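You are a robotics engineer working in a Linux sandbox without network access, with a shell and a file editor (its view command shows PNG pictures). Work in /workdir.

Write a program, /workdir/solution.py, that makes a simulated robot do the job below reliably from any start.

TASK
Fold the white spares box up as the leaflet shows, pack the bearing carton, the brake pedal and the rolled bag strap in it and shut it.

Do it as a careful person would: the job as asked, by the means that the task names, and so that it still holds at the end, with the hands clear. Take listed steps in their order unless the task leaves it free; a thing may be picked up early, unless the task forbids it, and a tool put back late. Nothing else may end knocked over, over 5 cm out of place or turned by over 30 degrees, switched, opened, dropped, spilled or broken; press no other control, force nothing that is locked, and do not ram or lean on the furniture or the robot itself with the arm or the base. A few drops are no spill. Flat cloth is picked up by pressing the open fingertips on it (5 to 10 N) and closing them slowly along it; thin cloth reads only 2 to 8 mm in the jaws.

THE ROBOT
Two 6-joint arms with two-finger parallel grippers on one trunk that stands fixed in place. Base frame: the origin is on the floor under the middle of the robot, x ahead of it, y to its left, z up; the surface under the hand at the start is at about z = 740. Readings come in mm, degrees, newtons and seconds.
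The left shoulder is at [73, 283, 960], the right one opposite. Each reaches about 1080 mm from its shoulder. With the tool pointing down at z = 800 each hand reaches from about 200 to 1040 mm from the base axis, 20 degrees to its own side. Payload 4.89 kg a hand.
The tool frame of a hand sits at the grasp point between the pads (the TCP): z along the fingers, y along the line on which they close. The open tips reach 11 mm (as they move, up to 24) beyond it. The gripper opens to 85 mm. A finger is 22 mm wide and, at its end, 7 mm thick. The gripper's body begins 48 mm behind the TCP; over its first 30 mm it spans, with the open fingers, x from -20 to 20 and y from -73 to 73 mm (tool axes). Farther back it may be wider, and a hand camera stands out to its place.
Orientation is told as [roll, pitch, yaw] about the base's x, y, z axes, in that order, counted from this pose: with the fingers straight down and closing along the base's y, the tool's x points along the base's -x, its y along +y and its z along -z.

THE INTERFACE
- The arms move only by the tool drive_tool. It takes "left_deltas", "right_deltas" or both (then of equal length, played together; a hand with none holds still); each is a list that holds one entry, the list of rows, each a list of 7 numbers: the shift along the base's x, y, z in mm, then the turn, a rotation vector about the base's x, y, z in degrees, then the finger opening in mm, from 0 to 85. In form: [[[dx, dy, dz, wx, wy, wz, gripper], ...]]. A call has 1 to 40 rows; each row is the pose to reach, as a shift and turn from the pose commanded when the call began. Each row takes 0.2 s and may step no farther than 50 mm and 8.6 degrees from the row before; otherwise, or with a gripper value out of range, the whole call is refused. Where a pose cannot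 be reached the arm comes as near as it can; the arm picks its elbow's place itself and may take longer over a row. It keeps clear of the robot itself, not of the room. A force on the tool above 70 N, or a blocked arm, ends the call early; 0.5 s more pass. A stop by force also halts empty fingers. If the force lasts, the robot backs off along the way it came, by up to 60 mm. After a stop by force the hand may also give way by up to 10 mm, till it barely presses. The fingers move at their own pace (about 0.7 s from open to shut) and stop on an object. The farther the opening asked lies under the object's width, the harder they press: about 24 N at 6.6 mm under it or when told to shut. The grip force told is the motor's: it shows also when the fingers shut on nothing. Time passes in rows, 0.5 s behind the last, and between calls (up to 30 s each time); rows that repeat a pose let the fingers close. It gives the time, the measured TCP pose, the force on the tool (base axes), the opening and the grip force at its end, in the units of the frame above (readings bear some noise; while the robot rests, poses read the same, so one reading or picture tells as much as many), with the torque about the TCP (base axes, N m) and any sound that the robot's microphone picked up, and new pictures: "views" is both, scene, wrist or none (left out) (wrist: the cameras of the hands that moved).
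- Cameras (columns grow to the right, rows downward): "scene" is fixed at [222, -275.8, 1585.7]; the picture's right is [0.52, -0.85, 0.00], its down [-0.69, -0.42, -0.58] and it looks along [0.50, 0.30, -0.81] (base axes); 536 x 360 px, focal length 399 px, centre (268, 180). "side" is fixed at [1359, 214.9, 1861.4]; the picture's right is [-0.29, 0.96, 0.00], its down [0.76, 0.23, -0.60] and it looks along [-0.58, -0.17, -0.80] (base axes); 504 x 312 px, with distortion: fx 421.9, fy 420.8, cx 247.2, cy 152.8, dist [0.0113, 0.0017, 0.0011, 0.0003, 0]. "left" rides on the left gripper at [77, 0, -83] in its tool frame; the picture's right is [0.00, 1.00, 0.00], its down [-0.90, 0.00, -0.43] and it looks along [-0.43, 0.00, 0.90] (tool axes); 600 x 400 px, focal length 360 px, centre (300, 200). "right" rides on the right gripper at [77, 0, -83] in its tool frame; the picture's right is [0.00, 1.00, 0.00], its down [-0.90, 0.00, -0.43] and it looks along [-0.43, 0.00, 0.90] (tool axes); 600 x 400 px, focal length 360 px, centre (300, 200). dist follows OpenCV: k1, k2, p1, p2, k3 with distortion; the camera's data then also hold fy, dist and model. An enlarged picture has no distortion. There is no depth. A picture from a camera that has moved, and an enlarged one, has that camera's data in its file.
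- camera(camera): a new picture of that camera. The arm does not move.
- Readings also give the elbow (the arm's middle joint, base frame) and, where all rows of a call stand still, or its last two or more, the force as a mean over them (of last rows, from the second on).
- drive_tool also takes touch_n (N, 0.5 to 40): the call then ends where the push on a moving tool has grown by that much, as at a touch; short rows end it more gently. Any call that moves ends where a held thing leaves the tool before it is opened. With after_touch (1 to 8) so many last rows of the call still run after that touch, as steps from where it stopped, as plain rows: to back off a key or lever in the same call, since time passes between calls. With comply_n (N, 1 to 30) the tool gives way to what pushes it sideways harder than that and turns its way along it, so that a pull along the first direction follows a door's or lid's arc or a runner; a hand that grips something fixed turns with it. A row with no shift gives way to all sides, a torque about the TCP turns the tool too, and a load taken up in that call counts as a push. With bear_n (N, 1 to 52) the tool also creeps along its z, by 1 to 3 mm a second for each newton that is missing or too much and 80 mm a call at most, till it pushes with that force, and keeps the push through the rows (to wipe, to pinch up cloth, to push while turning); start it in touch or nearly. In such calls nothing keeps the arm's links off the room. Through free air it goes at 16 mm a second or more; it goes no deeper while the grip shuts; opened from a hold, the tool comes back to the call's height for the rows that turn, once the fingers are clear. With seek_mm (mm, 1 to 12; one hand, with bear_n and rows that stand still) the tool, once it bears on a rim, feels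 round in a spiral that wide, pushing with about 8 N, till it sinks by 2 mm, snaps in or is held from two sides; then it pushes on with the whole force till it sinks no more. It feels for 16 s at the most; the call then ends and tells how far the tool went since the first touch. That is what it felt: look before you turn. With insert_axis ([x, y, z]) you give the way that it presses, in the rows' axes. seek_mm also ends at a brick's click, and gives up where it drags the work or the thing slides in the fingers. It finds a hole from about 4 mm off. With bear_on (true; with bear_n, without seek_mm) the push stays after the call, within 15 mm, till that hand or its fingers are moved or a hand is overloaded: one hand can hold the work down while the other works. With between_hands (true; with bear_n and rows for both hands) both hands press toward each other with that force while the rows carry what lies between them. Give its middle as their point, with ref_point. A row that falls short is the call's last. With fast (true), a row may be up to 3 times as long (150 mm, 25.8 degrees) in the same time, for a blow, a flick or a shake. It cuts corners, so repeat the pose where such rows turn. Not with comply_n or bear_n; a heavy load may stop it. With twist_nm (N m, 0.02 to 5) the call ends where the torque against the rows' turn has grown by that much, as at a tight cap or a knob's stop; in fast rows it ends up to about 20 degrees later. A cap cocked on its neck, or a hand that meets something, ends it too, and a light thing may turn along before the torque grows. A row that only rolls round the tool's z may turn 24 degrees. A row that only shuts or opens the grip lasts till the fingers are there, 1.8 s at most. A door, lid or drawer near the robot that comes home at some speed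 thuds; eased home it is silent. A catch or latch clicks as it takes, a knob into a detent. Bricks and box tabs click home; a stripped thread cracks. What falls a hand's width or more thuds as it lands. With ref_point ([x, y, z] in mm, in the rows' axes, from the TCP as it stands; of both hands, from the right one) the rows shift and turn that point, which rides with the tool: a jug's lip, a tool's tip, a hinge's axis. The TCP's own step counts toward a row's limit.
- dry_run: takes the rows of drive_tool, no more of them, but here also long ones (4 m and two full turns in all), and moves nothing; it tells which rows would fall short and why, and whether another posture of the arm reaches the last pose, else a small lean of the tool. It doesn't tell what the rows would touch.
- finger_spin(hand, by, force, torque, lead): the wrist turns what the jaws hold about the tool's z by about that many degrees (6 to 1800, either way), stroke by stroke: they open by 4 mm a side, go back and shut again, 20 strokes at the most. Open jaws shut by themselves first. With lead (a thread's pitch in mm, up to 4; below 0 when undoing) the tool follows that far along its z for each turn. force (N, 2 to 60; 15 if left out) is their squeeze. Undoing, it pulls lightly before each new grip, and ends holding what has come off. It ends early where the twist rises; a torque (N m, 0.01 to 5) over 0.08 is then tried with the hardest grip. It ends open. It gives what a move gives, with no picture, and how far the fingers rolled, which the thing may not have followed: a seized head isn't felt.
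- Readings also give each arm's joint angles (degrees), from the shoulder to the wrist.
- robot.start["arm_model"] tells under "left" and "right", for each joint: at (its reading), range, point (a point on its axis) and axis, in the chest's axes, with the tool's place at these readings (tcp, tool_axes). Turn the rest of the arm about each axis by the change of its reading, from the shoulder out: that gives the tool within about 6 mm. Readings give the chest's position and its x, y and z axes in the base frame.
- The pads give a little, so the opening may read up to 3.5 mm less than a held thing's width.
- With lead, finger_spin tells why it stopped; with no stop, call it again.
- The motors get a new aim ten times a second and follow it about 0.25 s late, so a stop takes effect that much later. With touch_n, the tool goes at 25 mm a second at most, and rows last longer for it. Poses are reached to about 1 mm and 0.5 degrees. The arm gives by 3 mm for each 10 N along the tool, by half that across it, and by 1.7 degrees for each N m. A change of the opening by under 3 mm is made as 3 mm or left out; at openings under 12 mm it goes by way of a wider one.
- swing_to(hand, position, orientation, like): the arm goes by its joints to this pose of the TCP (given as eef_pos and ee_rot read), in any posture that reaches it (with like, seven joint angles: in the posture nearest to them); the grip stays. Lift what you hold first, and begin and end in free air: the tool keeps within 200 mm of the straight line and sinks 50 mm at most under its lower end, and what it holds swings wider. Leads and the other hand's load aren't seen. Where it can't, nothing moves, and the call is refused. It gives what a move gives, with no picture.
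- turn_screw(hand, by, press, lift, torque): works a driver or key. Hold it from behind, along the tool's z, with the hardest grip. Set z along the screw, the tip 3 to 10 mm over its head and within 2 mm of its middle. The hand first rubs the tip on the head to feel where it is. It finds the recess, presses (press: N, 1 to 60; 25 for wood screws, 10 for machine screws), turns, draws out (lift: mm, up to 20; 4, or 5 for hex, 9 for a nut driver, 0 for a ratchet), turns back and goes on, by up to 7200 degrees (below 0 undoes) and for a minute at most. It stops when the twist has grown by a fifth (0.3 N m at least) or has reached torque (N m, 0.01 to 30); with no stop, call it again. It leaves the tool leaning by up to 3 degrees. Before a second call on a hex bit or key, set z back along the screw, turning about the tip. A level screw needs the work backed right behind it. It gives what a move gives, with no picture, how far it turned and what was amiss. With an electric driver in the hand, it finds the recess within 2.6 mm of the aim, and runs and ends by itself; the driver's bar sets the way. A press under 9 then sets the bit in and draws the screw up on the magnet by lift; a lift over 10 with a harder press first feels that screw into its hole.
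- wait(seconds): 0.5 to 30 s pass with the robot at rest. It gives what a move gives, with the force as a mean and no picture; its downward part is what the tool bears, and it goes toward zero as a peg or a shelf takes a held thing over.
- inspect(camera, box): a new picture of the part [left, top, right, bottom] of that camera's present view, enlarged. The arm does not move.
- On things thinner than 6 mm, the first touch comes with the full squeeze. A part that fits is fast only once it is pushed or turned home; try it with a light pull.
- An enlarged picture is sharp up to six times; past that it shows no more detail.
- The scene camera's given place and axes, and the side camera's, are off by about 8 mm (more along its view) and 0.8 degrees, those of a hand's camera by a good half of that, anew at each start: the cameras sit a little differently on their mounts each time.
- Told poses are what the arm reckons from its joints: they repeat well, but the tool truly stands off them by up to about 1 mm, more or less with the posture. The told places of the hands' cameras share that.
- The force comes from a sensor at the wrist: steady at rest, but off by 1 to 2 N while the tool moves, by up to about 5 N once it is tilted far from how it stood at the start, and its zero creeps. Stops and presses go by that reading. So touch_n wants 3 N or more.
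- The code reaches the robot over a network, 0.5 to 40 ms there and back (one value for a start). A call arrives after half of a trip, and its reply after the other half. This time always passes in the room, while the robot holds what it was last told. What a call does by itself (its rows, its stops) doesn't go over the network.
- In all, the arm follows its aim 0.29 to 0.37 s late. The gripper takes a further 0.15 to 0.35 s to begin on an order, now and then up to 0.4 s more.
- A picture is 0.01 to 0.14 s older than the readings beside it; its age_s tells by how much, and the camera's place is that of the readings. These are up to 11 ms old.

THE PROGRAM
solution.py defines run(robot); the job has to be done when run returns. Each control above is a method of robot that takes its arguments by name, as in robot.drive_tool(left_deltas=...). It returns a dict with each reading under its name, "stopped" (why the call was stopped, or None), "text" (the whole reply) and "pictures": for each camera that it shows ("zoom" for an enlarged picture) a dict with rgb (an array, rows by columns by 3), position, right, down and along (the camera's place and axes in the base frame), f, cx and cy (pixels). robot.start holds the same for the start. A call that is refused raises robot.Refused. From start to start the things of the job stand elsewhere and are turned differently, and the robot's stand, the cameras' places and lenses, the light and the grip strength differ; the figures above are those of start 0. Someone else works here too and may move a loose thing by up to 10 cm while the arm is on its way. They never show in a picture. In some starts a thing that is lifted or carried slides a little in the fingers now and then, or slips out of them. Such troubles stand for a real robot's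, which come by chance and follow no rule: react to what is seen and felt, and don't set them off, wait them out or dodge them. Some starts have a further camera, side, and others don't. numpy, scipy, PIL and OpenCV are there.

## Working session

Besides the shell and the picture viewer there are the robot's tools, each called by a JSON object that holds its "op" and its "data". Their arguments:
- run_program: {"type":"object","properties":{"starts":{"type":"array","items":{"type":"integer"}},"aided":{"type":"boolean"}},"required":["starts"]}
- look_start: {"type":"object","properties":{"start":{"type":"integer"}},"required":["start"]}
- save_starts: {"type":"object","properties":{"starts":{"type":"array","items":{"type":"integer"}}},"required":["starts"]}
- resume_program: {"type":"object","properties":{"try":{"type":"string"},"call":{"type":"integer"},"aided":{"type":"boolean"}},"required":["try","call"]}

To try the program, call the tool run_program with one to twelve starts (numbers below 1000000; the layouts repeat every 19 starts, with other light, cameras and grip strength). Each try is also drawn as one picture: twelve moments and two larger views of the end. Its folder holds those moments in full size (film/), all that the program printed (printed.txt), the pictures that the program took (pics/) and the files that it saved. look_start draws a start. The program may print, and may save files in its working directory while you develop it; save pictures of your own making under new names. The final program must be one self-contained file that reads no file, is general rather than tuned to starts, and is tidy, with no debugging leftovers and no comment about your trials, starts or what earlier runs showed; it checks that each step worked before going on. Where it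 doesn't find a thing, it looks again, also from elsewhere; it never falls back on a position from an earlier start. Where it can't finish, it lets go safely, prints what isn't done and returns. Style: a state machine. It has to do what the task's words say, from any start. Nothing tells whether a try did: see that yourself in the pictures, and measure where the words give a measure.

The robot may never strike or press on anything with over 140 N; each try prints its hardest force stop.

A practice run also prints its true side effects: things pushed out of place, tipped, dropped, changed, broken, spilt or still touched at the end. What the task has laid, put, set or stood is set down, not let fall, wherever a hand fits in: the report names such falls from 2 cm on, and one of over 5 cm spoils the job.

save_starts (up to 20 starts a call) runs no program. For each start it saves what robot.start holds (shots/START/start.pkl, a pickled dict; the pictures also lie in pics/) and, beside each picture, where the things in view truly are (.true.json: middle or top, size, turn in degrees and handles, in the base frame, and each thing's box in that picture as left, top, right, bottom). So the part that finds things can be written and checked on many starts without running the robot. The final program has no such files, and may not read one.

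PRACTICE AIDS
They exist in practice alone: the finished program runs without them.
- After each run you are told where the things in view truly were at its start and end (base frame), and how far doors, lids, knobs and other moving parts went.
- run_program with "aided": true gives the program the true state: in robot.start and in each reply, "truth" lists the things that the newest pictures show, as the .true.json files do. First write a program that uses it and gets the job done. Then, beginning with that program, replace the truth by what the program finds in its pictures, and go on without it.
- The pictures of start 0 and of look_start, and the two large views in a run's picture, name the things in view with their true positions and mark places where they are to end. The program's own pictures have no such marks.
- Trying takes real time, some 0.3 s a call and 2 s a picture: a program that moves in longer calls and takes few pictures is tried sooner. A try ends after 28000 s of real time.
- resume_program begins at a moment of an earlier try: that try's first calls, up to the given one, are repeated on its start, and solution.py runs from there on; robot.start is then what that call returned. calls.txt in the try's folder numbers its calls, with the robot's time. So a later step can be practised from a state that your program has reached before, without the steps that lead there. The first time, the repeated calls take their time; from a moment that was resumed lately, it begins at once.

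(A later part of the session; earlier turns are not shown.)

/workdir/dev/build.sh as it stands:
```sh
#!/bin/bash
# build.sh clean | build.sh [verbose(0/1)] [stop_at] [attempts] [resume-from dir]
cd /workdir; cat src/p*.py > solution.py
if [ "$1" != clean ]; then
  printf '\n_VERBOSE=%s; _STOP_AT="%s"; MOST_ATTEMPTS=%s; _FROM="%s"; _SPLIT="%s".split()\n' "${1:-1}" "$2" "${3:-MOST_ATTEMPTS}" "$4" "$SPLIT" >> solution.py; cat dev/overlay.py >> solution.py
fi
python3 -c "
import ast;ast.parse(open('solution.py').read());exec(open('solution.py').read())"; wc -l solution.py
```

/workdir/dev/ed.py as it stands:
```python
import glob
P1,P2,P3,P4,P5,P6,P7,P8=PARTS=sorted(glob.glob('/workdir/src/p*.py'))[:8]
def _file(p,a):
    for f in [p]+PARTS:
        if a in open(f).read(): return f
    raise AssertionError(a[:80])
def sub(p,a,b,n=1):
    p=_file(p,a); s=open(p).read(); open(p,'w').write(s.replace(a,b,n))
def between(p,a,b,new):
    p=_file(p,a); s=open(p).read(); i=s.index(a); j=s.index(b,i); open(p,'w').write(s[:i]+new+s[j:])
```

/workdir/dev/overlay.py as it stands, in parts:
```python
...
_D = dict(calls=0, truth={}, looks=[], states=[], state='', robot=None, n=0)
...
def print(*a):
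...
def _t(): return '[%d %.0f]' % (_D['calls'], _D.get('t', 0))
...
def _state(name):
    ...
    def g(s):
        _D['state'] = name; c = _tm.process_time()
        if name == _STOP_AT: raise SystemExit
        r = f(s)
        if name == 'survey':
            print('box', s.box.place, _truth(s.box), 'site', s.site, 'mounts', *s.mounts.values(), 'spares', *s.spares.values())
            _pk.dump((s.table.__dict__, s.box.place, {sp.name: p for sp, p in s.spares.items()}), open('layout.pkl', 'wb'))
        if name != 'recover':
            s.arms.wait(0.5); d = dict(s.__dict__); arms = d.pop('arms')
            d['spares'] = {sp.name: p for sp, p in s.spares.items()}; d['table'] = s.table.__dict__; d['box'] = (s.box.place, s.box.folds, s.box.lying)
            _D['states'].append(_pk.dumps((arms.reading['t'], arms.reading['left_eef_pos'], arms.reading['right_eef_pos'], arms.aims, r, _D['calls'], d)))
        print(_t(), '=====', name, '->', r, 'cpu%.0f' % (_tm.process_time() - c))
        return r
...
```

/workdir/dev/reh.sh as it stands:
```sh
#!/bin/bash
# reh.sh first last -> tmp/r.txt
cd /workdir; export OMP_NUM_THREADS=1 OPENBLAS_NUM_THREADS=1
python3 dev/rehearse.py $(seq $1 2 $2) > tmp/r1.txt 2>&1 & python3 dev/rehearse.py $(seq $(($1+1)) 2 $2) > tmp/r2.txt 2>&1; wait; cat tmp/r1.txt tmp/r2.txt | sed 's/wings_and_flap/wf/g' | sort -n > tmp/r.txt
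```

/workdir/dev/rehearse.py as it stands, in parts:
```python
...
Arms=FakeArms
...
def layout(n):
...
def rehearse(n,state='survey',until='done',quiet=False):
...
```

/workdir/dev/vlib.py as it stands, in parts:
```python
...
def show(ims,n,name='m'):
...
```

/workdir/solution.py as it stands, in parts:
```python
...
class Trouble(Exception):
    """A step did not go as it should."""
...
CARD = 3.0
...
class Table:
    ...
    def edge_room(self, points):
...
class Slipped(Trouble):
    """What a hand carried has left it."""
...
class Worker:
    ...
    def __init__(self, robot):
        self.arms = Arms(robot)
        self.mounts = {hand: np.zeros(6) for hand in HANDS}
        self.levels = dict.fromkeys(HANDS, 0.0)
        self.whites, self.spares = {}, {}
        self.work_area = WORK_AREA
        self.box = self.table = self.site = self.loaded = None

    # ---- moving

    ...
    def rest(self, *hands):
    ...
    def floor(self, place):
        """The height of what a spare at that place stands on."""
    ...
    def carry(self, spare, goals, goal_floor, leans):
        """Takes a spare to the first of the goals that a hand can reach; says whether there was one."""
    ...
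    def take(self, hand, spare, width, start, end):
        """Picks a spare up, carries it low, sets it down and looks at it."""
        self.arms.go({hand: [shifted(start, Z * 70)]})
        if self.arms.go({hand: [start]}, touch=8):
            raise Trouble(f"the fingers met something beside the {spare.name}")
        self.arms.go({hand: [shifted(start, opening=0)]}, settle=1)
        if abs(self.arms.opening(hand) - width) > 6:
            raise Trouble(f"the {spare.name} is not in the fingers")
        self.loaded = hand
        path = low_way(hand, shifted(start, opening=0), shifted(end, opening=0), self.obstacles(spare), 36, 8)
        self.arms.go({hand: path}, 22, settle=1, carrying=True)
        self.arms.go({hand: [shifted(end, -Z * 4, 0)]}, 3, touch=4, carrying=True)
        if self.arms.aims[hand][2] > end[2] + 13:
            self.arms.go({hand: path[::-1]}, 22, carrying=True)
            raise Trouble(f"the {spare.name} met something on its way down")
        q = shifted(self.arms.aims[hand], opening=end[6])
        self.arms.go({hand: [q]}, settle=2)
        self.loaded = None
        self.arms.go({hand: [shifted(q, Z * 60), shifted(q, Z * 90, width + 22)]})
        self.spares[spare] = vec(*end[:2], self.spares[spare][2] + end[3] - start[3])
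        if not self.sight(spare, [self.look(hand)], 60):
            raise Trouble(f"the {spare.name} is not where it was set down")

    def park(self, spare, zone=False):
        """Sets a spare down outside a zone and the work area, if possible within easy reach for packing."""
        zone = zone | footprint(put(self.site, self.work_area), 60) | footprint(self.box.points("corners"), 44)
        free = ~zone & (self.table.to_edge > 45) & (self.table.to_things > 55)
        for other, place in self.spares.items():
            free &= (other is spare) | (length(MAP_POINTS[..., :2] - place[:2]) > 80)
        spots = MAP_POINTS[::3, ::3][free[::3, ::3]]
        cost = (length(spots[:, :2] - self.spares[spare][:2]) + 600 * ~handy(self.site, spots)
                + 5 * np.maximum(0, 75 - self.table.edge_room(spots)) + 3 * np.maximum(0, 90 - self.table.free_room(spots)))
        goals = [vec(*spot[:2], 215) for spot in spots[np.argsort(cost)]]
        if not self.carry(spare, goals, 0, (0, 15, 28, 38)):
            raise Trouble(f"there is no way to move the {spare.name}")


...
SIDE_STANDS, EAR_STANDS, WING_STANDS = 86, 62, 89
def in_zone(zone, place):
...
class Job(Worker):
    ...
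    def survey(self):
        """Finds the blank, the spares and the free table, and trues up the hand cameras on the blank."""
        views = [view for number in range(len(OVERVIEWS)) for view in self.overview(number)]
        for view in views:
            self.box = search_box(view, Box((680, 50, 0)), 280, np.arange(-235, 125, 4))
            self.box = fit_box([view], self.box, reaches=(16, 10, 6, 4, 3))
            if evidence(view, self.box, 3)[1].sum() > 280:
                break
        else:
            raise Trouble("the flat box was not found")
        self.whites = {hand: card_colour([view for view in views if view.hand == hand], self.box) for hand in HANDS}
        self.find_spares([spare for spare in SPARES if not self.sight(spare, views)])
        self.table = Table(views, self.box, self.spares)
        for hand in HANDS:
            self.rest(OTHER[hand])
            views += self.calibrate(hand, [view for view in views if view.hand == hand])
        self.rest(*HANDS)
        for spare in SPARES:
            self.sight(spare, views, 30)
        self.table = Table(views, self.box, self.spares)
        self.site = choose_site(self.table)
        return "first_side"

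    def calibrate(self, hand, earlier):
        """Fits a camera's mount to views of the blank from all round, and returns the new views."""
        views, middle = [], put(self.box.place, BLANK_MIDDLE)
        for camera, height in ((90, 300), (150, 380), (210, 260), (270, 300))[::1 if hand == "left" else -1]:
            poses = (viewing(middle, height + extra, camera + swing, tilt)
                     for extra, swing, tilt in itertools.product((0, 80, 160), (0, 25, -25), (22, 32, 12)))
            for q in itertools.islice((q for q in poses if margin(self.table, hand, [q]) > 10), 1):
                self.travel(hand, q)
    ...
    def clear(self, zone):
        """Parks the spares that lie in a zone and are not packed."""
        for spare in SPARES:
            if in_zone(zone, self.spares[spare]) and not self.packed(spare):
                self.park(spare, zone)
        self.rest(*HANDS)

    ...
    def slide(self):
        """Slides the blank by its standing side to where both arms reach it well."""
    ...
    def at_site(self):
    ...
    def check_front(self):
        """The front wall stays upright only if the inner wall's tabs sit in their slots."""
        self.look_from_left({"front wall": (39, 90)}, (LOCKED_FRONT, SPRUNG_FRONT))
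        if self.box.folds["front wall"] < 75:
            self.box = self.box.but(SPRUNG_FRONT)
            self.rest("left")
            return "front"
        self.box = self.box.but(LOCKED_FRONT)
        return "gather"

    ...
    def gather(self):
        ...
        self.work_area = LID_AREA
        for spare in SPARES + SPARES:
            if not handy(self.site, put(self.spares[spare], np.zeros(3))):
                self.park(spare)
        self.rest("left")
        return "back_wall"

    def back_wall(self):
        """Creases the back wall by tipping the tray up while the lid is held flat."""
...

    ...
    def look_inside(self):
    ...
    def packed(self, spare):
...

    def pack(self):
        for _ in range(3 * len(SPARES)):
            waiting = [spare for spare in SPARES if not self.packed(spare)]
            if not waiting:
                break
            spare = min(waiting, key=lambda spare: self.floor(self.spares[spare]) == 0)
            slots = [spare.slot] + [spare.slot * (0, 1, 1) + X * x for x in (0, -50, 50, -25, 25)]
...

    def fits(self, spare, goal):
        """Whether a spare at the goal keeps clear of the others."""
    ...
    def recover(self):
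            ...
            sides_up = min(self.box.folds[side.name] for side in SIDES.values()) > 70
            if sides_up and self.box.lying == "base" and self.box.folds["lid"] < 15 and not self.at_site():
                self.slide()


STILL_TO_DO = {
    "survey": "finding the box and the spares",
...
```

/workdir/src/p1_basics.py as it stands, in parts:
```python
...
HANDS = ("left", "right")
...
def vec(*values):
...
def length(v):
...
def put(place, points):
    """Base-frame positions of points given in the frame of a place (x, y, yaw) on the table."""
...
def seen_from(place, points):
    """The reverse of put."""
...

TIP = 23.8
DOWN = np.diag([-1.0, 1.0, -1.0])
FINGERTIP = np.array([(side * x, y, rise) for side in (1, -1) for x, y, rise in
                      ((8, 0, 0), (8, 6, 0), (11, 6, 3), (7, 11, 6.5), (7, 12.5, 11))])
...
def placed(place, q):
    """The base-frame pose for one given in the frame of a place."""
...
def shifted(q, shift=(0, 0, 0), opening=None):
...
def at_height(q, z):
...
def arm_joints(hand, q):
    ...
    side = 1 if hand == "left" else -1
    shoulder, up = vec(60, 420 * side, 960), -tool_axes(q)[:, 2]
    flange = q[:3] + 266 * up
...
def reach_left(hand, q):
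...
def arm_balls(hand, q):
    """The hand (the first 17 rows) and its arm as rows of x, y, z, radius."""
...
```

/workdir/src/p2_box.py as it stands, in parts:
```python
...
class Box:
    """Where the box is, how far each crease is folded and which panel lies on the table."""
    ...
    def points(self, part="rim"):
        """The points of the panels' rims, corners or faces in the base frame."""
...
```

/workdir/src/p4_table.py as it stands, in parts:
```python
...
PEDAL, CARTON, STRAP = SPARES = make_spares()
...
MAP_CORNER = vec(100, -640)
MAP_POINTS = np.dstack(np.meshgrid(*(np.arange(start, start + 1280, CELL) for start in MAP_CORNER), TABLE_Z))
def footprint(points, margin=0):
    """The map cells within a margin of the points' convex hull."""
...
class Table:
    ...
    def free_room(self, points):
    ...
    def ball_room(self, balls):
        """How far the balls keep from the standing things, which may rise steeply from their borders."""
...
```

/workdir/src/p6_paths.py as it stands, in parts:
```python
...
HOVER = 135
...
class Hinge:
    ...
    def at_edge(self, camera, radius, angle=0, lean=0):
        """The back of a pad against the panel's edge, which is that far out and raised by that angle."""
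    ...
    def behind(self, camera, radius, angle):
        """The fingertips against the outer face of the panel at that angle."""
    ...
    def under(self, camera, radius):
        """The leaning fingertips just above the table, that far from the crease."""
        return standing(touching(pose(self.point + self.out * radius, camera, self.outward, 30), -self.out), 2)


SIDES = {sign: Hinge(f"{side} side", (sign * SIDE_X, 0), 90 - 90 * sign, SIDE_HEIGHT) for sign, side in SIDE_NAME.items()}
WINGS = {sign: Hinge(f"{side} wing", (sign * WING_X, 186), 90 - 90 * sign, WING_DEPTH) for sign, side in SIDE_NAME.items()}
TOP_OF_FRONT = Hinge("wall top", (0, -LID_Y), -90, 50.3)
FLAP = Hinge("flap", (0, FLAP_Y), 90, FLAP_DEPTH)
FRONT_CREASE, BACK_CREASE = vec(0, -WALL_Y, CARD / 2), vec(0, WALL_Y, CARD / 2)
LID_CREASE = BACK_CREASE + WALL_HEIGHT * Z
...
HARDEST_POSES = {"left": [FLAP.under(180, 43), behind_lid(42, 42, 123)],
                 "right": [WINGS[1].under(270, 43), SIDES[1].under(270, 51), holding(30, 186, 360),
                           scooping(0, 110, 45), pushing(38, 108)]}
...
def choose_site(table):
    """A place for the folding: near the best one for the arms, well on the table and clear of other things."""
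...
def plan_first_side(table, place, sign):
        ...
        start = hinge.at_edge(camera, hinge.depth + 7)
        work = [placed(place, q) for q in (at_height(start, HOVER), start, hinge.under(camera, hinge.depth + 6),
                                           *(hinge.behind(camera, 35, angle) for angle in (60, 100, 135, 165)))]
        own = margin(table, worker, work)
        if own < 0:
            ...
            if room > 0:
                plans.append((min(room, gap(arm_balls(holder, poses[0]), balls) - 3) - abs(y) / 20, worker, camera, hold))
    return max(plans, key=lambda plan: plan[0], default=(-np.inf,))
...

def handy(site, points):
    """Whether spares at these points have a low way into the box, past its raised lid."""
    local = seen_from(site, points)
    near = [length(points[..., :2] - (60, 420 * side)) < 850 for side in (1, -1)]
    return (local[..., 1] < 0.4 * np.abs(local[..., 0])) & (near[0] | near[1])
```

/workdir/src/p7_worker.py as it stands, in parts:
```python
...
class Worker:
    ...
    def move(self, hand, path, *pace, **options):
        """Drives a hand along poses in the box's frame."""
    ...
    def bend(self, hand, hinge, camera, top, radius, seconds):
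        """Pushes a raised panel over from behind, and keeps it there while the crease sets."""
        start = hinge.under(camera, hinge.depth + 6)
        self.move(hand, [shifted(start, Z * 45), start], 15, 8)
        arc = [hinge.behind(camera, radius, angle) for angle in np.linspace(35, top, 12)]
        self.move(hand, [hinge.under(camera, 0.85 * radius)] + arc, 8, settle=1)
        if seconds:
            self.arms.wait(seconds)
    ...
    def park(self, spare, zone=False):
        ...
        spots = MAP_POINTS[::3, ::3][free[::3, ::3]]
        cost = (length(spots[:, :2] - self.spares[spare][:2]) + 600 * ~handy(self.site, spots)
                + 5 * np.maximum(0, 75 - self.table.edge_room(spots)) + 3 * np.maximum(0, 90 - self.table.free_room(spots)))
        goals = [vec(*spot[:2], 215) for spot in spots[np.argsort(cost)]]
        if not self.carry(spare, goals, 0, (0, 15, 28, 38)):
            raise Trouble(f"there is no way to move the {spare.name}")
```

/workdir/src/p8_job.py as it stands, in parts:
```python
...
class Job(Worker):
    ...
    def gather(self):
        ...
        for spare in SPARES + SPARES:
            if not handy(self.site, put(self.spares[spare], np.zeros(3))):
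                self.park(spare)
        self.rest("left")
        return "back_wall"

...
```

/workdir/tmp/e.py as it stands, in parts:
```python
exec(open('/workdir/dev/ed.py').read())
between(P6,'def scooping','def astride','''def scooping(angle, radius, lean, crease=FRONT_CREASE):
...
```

```bash
cd /workdir; python3 - <<'E'
exec(open('dev/ed.py').read())
sub(P6,'''self.outward, 30), -self.out), 2)
''','''self.outward, 30), -self.out), 2)

    def bending(self, camera, radius, top):
        """The way down beside the raised panel, in under it and round the crease up to the top angle."""
        start = self.under(camera, self.depth + 6)
        return [shifted(start, Z * 45), start, self.under(camera, 0.85 * radius),
                *(self.behind(camera, radius, angle) for angle in np.linspace(35, top, 12))]
''')
sub(P7,'''        start = hinge.under(camera, hinge.depth + 6)
        self.move(hand, [shifted(start, Z * 45), start], 15, 8)
        arc = [hinge.behind(camera, radius, angle) for angle in np.linspace(35, top, 12)]
        self.move(hand, [hinge.under(camera, 0.85 * radius)] + arc, 8, settle=1)
''','''        path = hinge.bending(camera, radius, top)
        self.move(hand, path[:2], 15, 8)
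        self.move(hand, path[2:], 8, settle=1)
''')
sub(P6,'''        work = [placed(place, q) for q in (at_height(start, HOVER), start, hinge.under(camera, hinge.depth + 6),
                                           *(hinge.behind(camera, 35, angle) for angle in (60, 100, 135, 165)))]
''','''        lifted = hinge.at_edge(camera, hinge.depth, 85)
        work = [placed(place, q) for q in (at_height(start, HOVER), start, lifted, *hinge.bending(camera, 35, 170))]
''')
sub(P6,'balls) - 3) - abs(y) / 20','balls) - 5) - abs(y) / 20')
E
dev/reh.sh 10 10;  cut -c1-230 tmp/r.txt; (dev/reh.sh 19 94; grep -c . tmp/r.txt; grep "FAIL\|DRAG\|cal\|Error" tmp/r.txt | cut -c1-280)
```

```text
0 [602.  29.  25.] [550.   0.] t845 cpu15 R12@pack:309 G14@shut:339 T21@pack:309 pL(616,-292)h29 cR(688,-256)h20 sL(700,-100)h20 pL(553,1)h59 cR(582,-39)h59 sL(524,43)h60 
1 [ 730.   69. -124.] [580. -10.] t852 cpu13 R26@survey:52 G14@shut:339 T67@pack:309 pL(676,-196)h20 cR(760,-196)h27 sL(724,-112)h20 pL(583,-8)h59 cR(612,-49)h58 sL(554,33)h60 
2 [803. -84.  10.] [580. -40.] t826 cpu12 R23@wf:275 G14@shut:339 T8@pack:309 pR(736,-352)h29 cR(664,-304)h20 sLl28(832,-209)h20 pR(583,-38)h59 cR(612,-79)h59 sR(554,3)h58 
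3 [ 568.    4. -114.] [560.  10.] t827 cpu12 R21@pack:309 G14@shut:339 T23@wf:278 sL(592,-232)h20 pL(568,-316)h31 pL(563,11)h59 cL(592,-29)h60 sL(534,53)h60 
4 [716.  70.   5.] [570.   0.] t850 cpu13 R14@gather:244 G14@shut:339 T7@pack:309 pL(616,-220)h20 cR(652,-292)h29 sLl15(748,-123)h20 pL(573,1)h59 cR(602,-39)h59 sL(544,43)h60 
5 [597. 134. -41.] [540. 140.] t826 cpu13 R5@wf:278 G14@shut:339 T-13@wf:278 pL(592,-124)h20 sL(676,32)h20 pL(543,141)h59 cL(572,100)h60 sL(514,183)h60 
6 [ 602.   81. -154.] [570.   0.] t835 cpu13 R22@gather:244 G14@shut:339 T6@pack:309 pR(772,-232)h30 cR(700,-268)h20 sLl14(796,-148)h20 pR(573,1)h59 cR(602,-39)h60 sR(544,43)h57 
7 [ 750.  -16. -148.] [580. -40.] t876 cpu13 R14@gather:244 G14@shut:339 T4@first_side:65 pR(784,-352)h20 cL(820,224)h20 cL(724,-136)h20 sLl27(796,-185)h20 pR(583,-38)h58 cL(612,-79)h59 sR(554,3)h59 
8 [ 696.  167. -144.] [560.  20.] t846 cpu13 R18@pack:309 G14@shut:339 T4@pack:309 pL(676,-148)h29 cL(676,-232)h27 sL(748,-112)h20 pL(563,21)h60 cL(592,-19)h60 sL(534,63)h57 
9 [ 668.   21. -120.] [570.   0.] t840 cpu13 R41@wf:275 G14@shut:339 T14@pack:309 cL(592,-244)h20 sL(892,164)h20 sL(736,-112)h20 pR(573,1)h60 cL(602,-39)h60 sL(544,43)h60 
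10 [ 694.   28. -157.] [580. -20.] t873 cpu13 R27@wf:275 G14@shut:339 T46@pack:309 pR(700,-316)h29 cL(880,164)h20 cL(736,-124)h20 sLl14(808,-172)h20 pR(583,-18)h59 cL(612,-59)h60 sR(554,23)h60 
10 [ 694.   28. -157.] [580. -20.] t873 cpu14 R27@wf:275 G14@shut:339 T46@pack:309 pR(700,-316)h29 cL(880,164)h20 cL(736,-124)h20 sLl14(808,-172)h20 pR(583,-18)h59 cL(612,-59)h60 sR(554,23)h60 
11 [ 655.  122. -111.] [570.   0.] t842 cpu12 R27@pack:309 G14@shut:339 T35@wf:278 pL(712,-148)h20 cL(676,-220)h20 sL(520,164)h20 pL(573,1)h60 cL(602,-39)h58 sL(544,43)h58 
12 [ 554.  215. -146.] [540.  70.] t843 cpu13 R43@survey:75 G14@shut:339 T12@first_side:65 pL(460,-172)h20 cL(592,-148)h20 sL(760,-76)h20 pL(543,71)h60 cL(572,30)h60 sL(514,113)h59 
13 [ 695.    3. -168.] [580. -50.] t854 cpu12 R21@wf:275 G14@shut:339 T8@pack:309 pR(796,-340)h29 cRl14(940,-147)h20 cRl15(844,-231)h20 sRl38(773,-183)h20 pR(583,-48)h60 cR(612,-89)h59 sR(554,-6)h60 
14 [ 677.   58. -137.] [570.   0.] t873 cpu14 R11@pack:309 G14@shut:339 T44@gather:244 pL(640,-208)h29 cR(712,-256)h29 sLl15(928,116)h20 sLl15(772,-135)h20 pL(573,1)h59 cR(602,-39)h59 sL(544,43)h58 
15 [ 673.  -18. -174.] [580. -20.] t878 cpu13 R10@gather:244 G14@shut:339 T3@first_side:65 pRl15(928,20)h20 cR(916,-172)h20 sRl15(940,-75)h20 pRl15(808,-171)h20 cR(808,-256)h20 sRl15(736,-123)h20 pR(583,-18)h60 cR(612,-59)h60 sL(5
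16 [ 621.   74. -146.] [570.   0.] t869 cpu13 R24@pack:309 G14@shut:339 T20@pack:309 pL(640,-256)h20 cL(676,320)h20 sL(904,140)h20 cL(520,164)h20 sL(736,-112)h20 pL(573,1)h60 cL(602,-39)h59 sL(544,43)h60 
17 [ 572.   63. -112.] [570.   0.] t866 cpu13 R11@pack:309 G14@shut:339 T18@pack:309 pL(676,308)h20 cL(688,-208)h20 sRl15(928,-3)h20 pL(520,164)h20 sRl15(772,-135)h20 pL(573,1)h60 cL(602,-39)h59 sL(544,43)h58 
18 [687.  55. -23.] [580. -10.] t820 cpu13 R21@gather:244 G14@shut:339 T53@gather:244 pR(772,-184)h20 sLl38(725,-111)h20 pR(583,-8)h58 cR(612,-49)h60 sL(554,33)h60 
Still running in the background as job /tmp/bash_jobs.1000/97eae1221db2 (pid 6830).
```

```bash
cd /workdir; tail -n +21 /tmp/bash_jobs.1000/97eae1221db2/stdout; python3 - <<'E'
import re
for l in open('tmp/r.txt'):
    m=re.search(r'R(-?\d+)@(\S+) G(-?\d+)@(\S+) T(-?\d+)@(\S+)',l)
    if m and (int(m[5])<-5 or int(m[3])<5 or re.search(r'h(\d\d\d|[7-9]\d)\b',l)): print(l[:200].rstrip())
E
```

```text
76
51 [ 727.    4. -168.] [580. -30.] t503 cpu10 R20@gather:244 G30@first_side:85 T45@gather:244 pRl27(964,-39)h20 cLl15(940,55)h20 pRl28(832,-195)h20 cLl14(760,-148)h20 FAIL gather: there is no way to move the rolled bag strap 
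75 [704.  15. -30.] [580. -10.] t433 cpu8 R43@first_side:84 G34@front:204 T20@first_side:65 pR(772,-232)h20 FAIL gather: there is no way to move the rolled bag strap 
24 [596. 129. -40.] [530. 130.] t872 cpu15 R19@wf:278 G14@shut:339 T-8@wf:278 pL(580,-136)h20 cL(724,-40)h20 sL(784,32)h20 sL(676,32)h20 pL(533,131)h59 cL(652,-52)h20 cL(562,90)h60 sL(504,173)h60
43 [587. 127. -50.] [530. 130.] t822 cpu11 R19@wf:278 G14@shut:339 T-24@wf:278 pL(556,-124)h20 sL(736,-16)h20 pL(533,131)h60 cL(562,90)h60 sL(504,173)h58
62 [612. 131. -33.] [530.  70.] t875 cpu14 R37@gather:244 G14@shut:339 T-13@wf:278 pL(628,-124)h20 cL(868,152)h32 sL(916,224)h31 cL(676,-28)h20 sL(916,224)h20 sL(916,224)h20 pL(533,71)h58 cL(562,30)h5
81 [588. 152. -42.] [540. 140.] t857 cpu14 R5@wf:278 G14@shut:339 T-55@wf:278 cL(808,80)h20 sL(868,152)h29 cL(700,32)h20 sL(628,-4)h30 pL(543,141)h60 cL(572,100)h60 sL(514,183)h60
```

```bash
cd /workdir; cat > tmp/a.py <<'E'
import sys; sys.argv=sys.argv[:1]; __name__='x'
exec(open('/workdir/dev/rehearse.py').read())
for n in (51,75): T,b,sp=layout(n); print(n,sp[STRAP],T.free_room(put(sp[STRAP],np.zeros(3))))
ims=[]
for n in (5,81,43):
    T,b,sp=layout(n); site=choose_site(T)
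    im=np.zeros((320,320,3),np.uint8); im[T.to_edge>0]=(150,120,80); im[(T.to_things<0)]=(60,60,200); im=cv2.resize(im,None,fx=2,fy=2,interpolation=cv2.INTER_NEAREST)
    P=lambda p: tuple(int(x) for x in (p[:2]-MAP_CORNER)/2)
    for p in Box(site).points(): cv2.circle(im,P(p),1,(255,255,255),-1)
    for q in HARDEST_POSES['right'][:2]+WINGS[1].bending(270,29,168)[:4]:
        B=arm_balls('right',placed(site,q)); r=[T.ball_room(x[None]) for x in B]; k=np.argmin(r); print(n,k,B[k].round(),round(r[k]),round(reach_left('right',placed(site,q))))
    for x in arm_balls('right',placed(site,HARDEST_POSES['right'][0])): cv2.circle(im,P(x),int(x[3]/2),(0,255,0),1)
    ims.append(im[::-1,:480].transpose(1,0,2)[::-1])
show(ims,3)
E
python3 tmp/a.py
```

```text
51 [1043.24    5.32  119.92] 96.64678
75 [1068.72  126.55  -23.71] 52.31535
5 29 [ 807. -146.  989.   42.] -13 21
5 11 [665. -39. 866.  40.] 48 206
5 29 [ 807. -146. 1034.   42.] 32 18
5 29 [ 807. -146.  989.   42.] -13 21
5 29 [ 799. -131.  988.   42.] 8 23
5 29 [ 799. -131.  989.   42.] 9 23
81 29 [ 807. -146.  989.   42.] -55 21
81 9 [673. -50. 801.  19.] 25 206
81 29 [ 807. -146. 1034.   42.] -10 18
81 29 [ 807. -146.  989.   42.] -55 21
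81 29 [ 799. -131.  988.   42.] -35 23
81 29 [ 799. -131.  989.   42.] -34 23
43 29 [ 796. -155.  989.   42.] -24 35
43 11 [655. -49. 866.  40.] 43 219
43 29 [ 796. -155. 1034.   42.] 21 32
43 29 [ 796. -155.  989.   42.] -24 35
43 29 [ 788. -141.  988.   42.] -4 37
43 29 [ 788. -141.  989.   42.] -3 37
```

View /workdir/tmp/m.png

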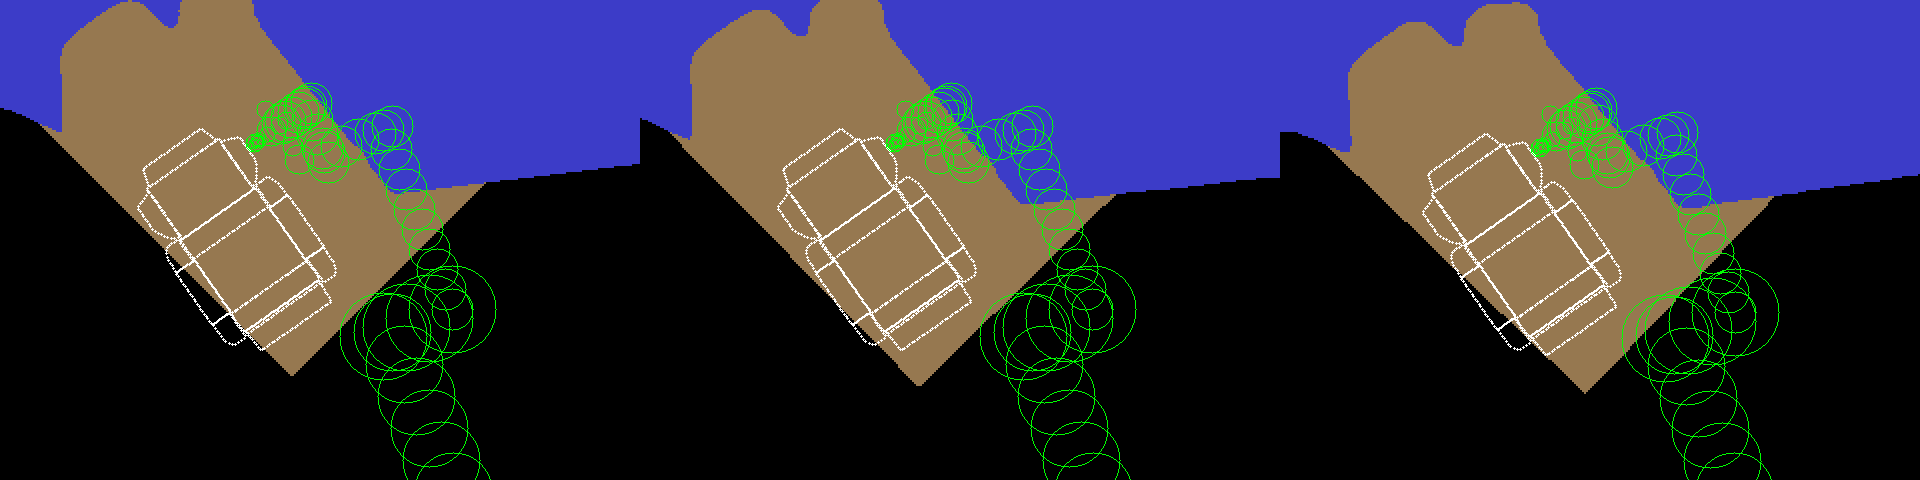

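```bash
cd /workdir; grep "^62 " tmp/r.txt; python3 - <<'E'
exec(open('dev/ed.py').read())
sub(P7,'(0, 15, 28, 38)','(0, 15, 28, 38, 50)')
sub(P6,'''def handy(site, points):
    """Whether spares at these points have a low way into the box, past its raised lid."""
    local = seen_from(site, points)
    near = [length(points[..., :2] - (60, 420 * side)) < 850 for side in (1, -1)]
    return (local[..., 1] < 0.4 * np.abs(local[..., 0])) & (near[0] | near[1])
''','''def handiness(site, points):
    """By how much points lie in easy reach and have a low way into the box, past its raised lid."""
    local = seen_from(site, points)
    distance = np.min([length(points[..., :2] - SHOULDERS[hand][:2]) for hand in HANDS], 0)
    return np.minimum(0.4 * np.abs(local[..., 0]) - local[..., 1], 850 - distance)
''')
sub(P1,'''    shoulder, up = vec(60, 420 * side, 960), -tool''','''    shoulder, up = SHOULDERS[hand], -tool''')
sub(P1,'TIP = 23.8\n','TIP = 23.8\nSHOULDERS = {"left": vec(60, 420, 960), "right": vec(60, -420, 960)}\n')
sub(P7,'600 * ~handy(self.site, spots)','600 * (handiness(self.site, spots) < 10)')
sub(P8,'if not handy(self.site, put(self.spares[spare], np.zeros(3))):','if handiness(self.site, put(self.spares[spare], np.zeros(3))) < 0:')
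E
cat > tmp/a.py <<'E'
import sys; sys.argv=sys.argv[:1]; __name__='x'
exec(open('/workdir/dev/rehearse.py').read())
for n in (51,75): rehearse(n)
j=rehearse(62,until='back_wall')
T=j.table
im=np.zeros((320,320,3),np.uint8); im[T.to_edge>0]=(150,120,80); im[(T.to_things<0)]=(60,60,200)
zone=footprint(put(j.site, j.work_area), 60) | footprint(j.box.points("corners"), 44)
free = ~zone & (T.to_edge > 45) & (T.to_things > 55); im[free]=(100,200,100); im[free&(handiness(j.site,MAP_POINTS)>10)]=(0,255,0)
im=cv2.resize(im,None,fx=2,fy=2,interpolation=cv2.INTER_NEAREST)
P=lambda p: tuple(int(x) for x in (p[:2]-MAP_CORNER)/2)
for p in j.box.points(): cv2.circle(im,P(p),1,(255,255,255),-1)
for p in j.spares.values(): cv2.circle(im,P(p),12,(255,0,0),-1)
show([im[::-1,:480].transpose(1,0,2)[::-1]],1)
E
python3 tmp/a.py
```

```text
62 [612. 131. -33.] [530.  70.] t875 cpu14 R37@gather:244 G14@shut:339 T-13@wf:278 pL(628,-124)h20 cL(868,152)h32 sL(916,224)h31 cL(676,-28)h20 sL(916,224)h20 sL(916,224)h20 pL(533,71)h58 cL(562,30)h59 sL(504,113)h168 
51 [ 727.    4. -168.] [580. -30.] t889 cpu13 R16@gather:244 G14@shut:339 T14@gather:244 pRl27(964,-39)h20 cLl15(940,55)h20 pRl28(832,-207)h20 cLl14(760,-160)h20 sRl50(760,-243)h37 pR(583,-28)h59 cR(612,-69)h60 sR(554,13)h58 
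75 [704.  15. -30.] [580. -10.] t817 cpu12 R20@gather:244 G14@shut:339 T10@gather:244 pR(772,-232)h20 sLl50(772,-147)h20 pR(583,-8)h58 cR(612,-49)h60 sR(554,33)h60 
62 [612. 131. -33.] [530.  70.] t503 cpu10 R37@gather:244 G34@front:204 T9@second_side:138 pL(628,-124)h20 cL(868,152)h32 sL(916,224)h31 cL(652,-40)h20 sL(916,224)h20 sL(916,224)h20 
```

View /workdir/tmp/m.png

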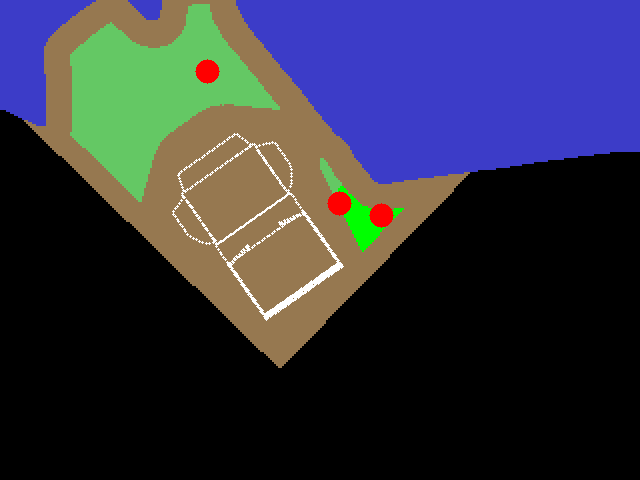

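```bash
cd /workdir; python3 - <<'E'
exec(open('dev/ed.py').read())
between(P7,'    def park(self','@@@END' ,'') if False else None
s=open(P7).read(); i=s.index('    def park(self')
s=s[:i]+'''    def park(self, spare, zone):
        """Sets a spare down outside a zone and the work area, if possible in easy reach; says whether it could."""
        zone = zone | footprint(put(self.site, self.work_area), 60) | footprint(self.box.points("corners"), 44)
        free = ~zone & (self.table.to_edge > 45) & (self.table.to_things > 55)
        for other, place in self.spares.items():
            free &= length(MAP_POINTS[..., :2] - place[:2]) > (20 if other is spare else 80)
        spots = MAP_POINTS[::3, ::3][free[::3, ::3]]
        cost = (length(spots[:, :2] - self.spares[spare][:2]) + 600 * (handiness(self.site, spots) < 10)
                + 5 * np.maximum(0, 75 - self.table.edge_room(spots))
                + 3 * np.maximum(0, 90 - self.table.free_room(spots)))
        return self.carry(spare, [vec(*spot[:2], 215) for spot in spots[np.argsort(cost)]], 0, (0, 15, 28, 38, 50))
'''
open(P7,'w').write(s)
sub(P7,'''        self.loaded = hand
''','''        self.loaded = hand
        self.unsettled.add(spare)
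''')
sub(P7,'''        self.loaded = None
        self.arms.go({hand: [shifted(q, Z * 60)''','''        self.loaded = None
        self.unsettled.remove(spare)
        self.arms.go({hand: [shifted(q, Z * 60)''')
sub(P7,'''        self.whites, self.spares = {}, {}
''','''        self.whites, self.spares = {}, {}
        self.unsettled = set()  # spares that were lifted but not set down as planned
''')
sub(P8,'''            if in_zone(zone, self.spares[spare]) and not self.packed(spare):
                self.park(spare, zone)
''','''            if in_zone(zone, self.spares[spare]) and not self.packed(spare) and not self.park(spare, zone):
                raise Trouble(f"there is no way to move the {spare.name}")
''')
between(P8,'        for spare in SPARES + SPARES:','    def back_wall(','''        for spare in SPARES:
            self.bring_near(spare)
        self.rest("left")
        return "back_wall"

    def handy(self, spare):
        return handiness(self.site, put(self.spares[spare], np.zeros(3))) > 0

    def bring_near(self, spare):
        if not self.handy(spare):
            self.park(spare, handiness(self.site, MAP_POINTS) < 10)

''')
between(P8,'    def pack(self):','        self.rest("left")\n        self.look_inside()\n        view','''    def pack(self):
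        for _ in range(3 * len(SPARES)):
            waiting = [spare for spare in SPARES if spare in self.unsettled or not self.packed(spare)]
            if waiting:
                self.pack_one(max(waiting, key=lambda spare: (self.floor(self.spares[spare]), self.handy(spare))))
''')
sub(P8,'''    def fits(self, spare, goal):''','''    def pack_one(self, spare):
        """Carries a spare to its slot, or to another free one; if none can be reached, it is set down elsewhere."""
        if not self.floor(self.spares[spare]):
            self.bring_near(spare)
        slots = [spare.slot] + [spare.slot * (0, 1, 1) + X * x for x in (0, -50, 50, -25, 25)]
        goals = [vec(*put(self.box.place, slot * (1, 1, 0))[:2], self.box.place[2] + slot[2]) for slot in slots]
        if self.carry(spare, [goal for goal in goals if self.fits(spare, goal)], CARD, (0, 15)):
            return
        if self.packed(spare):
            self.unsettled.remove(spare)
        elif not self.park(spare, False):
            raise Trouble(f"there is no way to move the {spare.name}")

    def fits(self, spare, goal):''')
sub(P8,'''            if sides_up and self.box.lying == "base" and self.box.folds["lid"] < 15 and not self.at_site():
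                self.slide()
''','''            if sides_up and self.box.lying == "base" and self.box.folds["lid"] < 15 and not self.at_site():
                self.slide()
            if sides_up and self.box.folds["right wing"] < WING_STANDS:
                self.clear(footprint(put(self.box.place, self.work_area), 35))
''')
s=open('dev/overlay.py').read()
s=s.replace("            d['spares'] = {","            d.pop('unsettled'); d['spares'] = {")
s+='''
if _os.path.exists('/workdir/tmp/hook.py'): exec(open('/workdir/tmp/hook.py').read())
'''
s=s.replace("if _os.path.exists('/workdir/tmp/hook.py'): exec(open('/workdir/tmp/hook.py').read())","")
open('dev/overlay.py','w').write(s)
E
cat > tmp/hook_drop.py <<'E'
_go = Arms.go
def go(s, paths, *a, **k):
    if k.get('carrying') and not k.get('touch') and _D['state'] == 'pack' and _D['n'] == 0:
        _D['n'] = 1; (h, p), = paths.items(); p = p[:-1]
        _go(s, {h: p}, *a, **k); print(_t(), 'drop at', p[-1]); _go(s, {h: [shifted(p[-1], opening=50)]}, settle=2); _go(s, {h: [p[-1]]})
        raise Slipped('test drop')
    return _go(s, paths, *a, **k)
Arms.go = go
E
dev/build.sh 1 shut 3; cat tmp/hook_drop.py >> solution.py; grep "== stand_up" runs/041_start9/log.txt; python3 dev/rehearse.py 62
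```

```text
1820 solution.py
[344 818] ===== stand_up -> pack cpu1
62 [612. 131. -33.] [530.  70.] t867 cpu14 R37@gather:252 G14@shut:353 T-13@wings_and_flap:284 pL(628,-124)h20 cL(868,152)h32 sL(916,224)h31 cL(652,-40)h20 sL(556,-88)h30 pL(533,71)h58 cL(562,30)h60 sL(504,113)h60 
```

{"op": "resume_program", "data": {"try": "041_start9", "call": 344, "aided": true}}

```text
start 9: the program ran to its end; ended at 943 s after 71 calls; force stops 0; side effects: none; picture: runs/043_start9/film.png
truly, at the start (base frame, mm): white spares box middle [667.0, 21.0, 741.0], turned -120.0 degrees; bearing carton middle [401.0, -40.0, 749.0], turned 109.0 degrees; white spares box inside top [669.0, 20.0, 743.0], turned -120.0 degrees; brake pedal middle [677.0, -262.0, 748.0], turned -179.0 degrees; rolled bag strap middle [852.0, 116.0, 749.0], turned -82.0 degrees; white spares box left front ear middle [645.0, 166.0, 741.0], turned to -0.0 degrees (shut 90.0, open 0.0); white spares box right back ear middle [687.0, -122.0, 741.0], turned to 0.0 degrees (shut 90.0, open 0.0); white spares box left side middle [724.0, 120.0, 741.0], turned to 0.0 degrees (shut 90.0, open 0.0); white spares box right lid wing middle [768.0, -157.0, 742.0], turned to 0.0 degrees (shut 90.0, open 0.0); white spares box wall top middle [568.0, 79.0, 741.0], turned to -0.0 degrees (shut 90.0, open 0.0); white spares box right side middle [610.0, -78.0, 741.0], turned to 0.0 degrees (shut 90.0, open 0.0); white spares box front wall middle [590.0, 66.0, 741.0], turned to -0.0 degrees (shut 90.0, open 0.0); white spares box inner wall middle [546.0, 92.0, 741.0], turned to -0.0 degrees (shut 90.0, open 0.0); box leaflet middle [931.0, -244.0, 873.0], turned -137.0 degrees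; white spares box left back ear middle [801.0, 76.0, 741.0], turned to 0.0 degrees (shut 90.0, open 0.0); white spares box back wall middle [745.0, -23.0, 741.0], turned to 0.0 degrees (shut 90.0, open 0.0)
truly, at the end (base frame, mm): white spares box middle [562.0, 0.0, 741.0], turned -55.0 degrees; bearing carton middle [594.0, -39.0, 752.0], turned 34.0 degrees; white spares box inside top [564.0, 1.0, 743.0], turned -55.0 degrees; brake pedal middle [566.0, 2.0, 751.0], turned -147.0 degrees; rolled bag strap middle [536.0, 44.0, 752.0], turned -80.0 degrees; white spares box wall top middle [510.0, -36.0, 787.0], turned to 89.1 degrees (shut 90.0, open 0.0); white spares box lid flap middle [718.0, 108.0, 873.0], turned to 50.4 degrees (shut 90.0, open 0.0); white spares box inner wall middle [513.0, -34.0, 765.0], turned to 90.0 degrees (shut 90.0, open 0.0); white spares box front wall middle [507.0, -38.0, 764.0], turned to 89.3 degrees (shut 90.0, open 0.0); white spares box left lid wing middle [626.0, 147.0, 828.0], turned to 99.2 degrees (shut 90.0, open 0.0); white spares box right lid wing middle [722.0, 7.0, 828.0], turned to 96.9 degrees (shut 90.0, open 0.0); white spares box lid middle [682.0, 82.0, 814.0], turned to -0.0 degrees (shut 90.0, open 0.0); white spares box right front ear middle [546.0, -88.0, 764.0], turned to 89.6 degrees (shut 90.0, open 0.0); white spares box left front ear middle [474.0, 16.0, 764.0], turned to 89.6 degrees (shut 90.0, open 0.0); white spares box left side middle [510.0, 75.0, 764.0], turned to 90.1 degrees (shut 90.0, open 0.0); white spares box right side middle [614.0, -75.0, 764.0], turned to 89.3 degrees (shut 90.0, open 0.0)
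truly, parts that move: white spares box left front ear turns from 90 (shut) to 0 (open) degrees: -0 at the start, -66.4 to 153.1 on the way, 89.6 at the end; white spares box right back ear turns from 90 (shut) to 0 (open) degrees: 0 at the start, -70.6 to 154.2 on the way, 85.4 at the end; white spares box left side turns from 90 (shut) to 0 (open) degrees: 0 at the start, 0 to 156.9 on the way, 90.1 at the end; white spares box right lid wing turns from 90 (shut) to 0 (open) degrees: 0 at the start, 0 to 161.5 on the way, 96.9 at the end; white spares box wall top turns from 90 (shut) to 0 (open) degrees: -0 at the start, -0 to 98.1 on the way, 89.1 at the end; white spares box right side turns from 90 (shut) to 0 (open) degrees: 0 at the start, 0 to 158.1 on the way, 89.3 at the end; white spares box front wall turns from 90 (shut) to 0 (open) degrees: -0 at the start, -0 to 90.6 on the way, 89.3 at the end; white spares box inner wall turns from 90 (shut) to 0 (open) degrees: -0 at the start, -0.9 to 108.4 on the way, 90 at the end
[354 838] Trouble while packing the spares: test drop.
[415 943] exit
```

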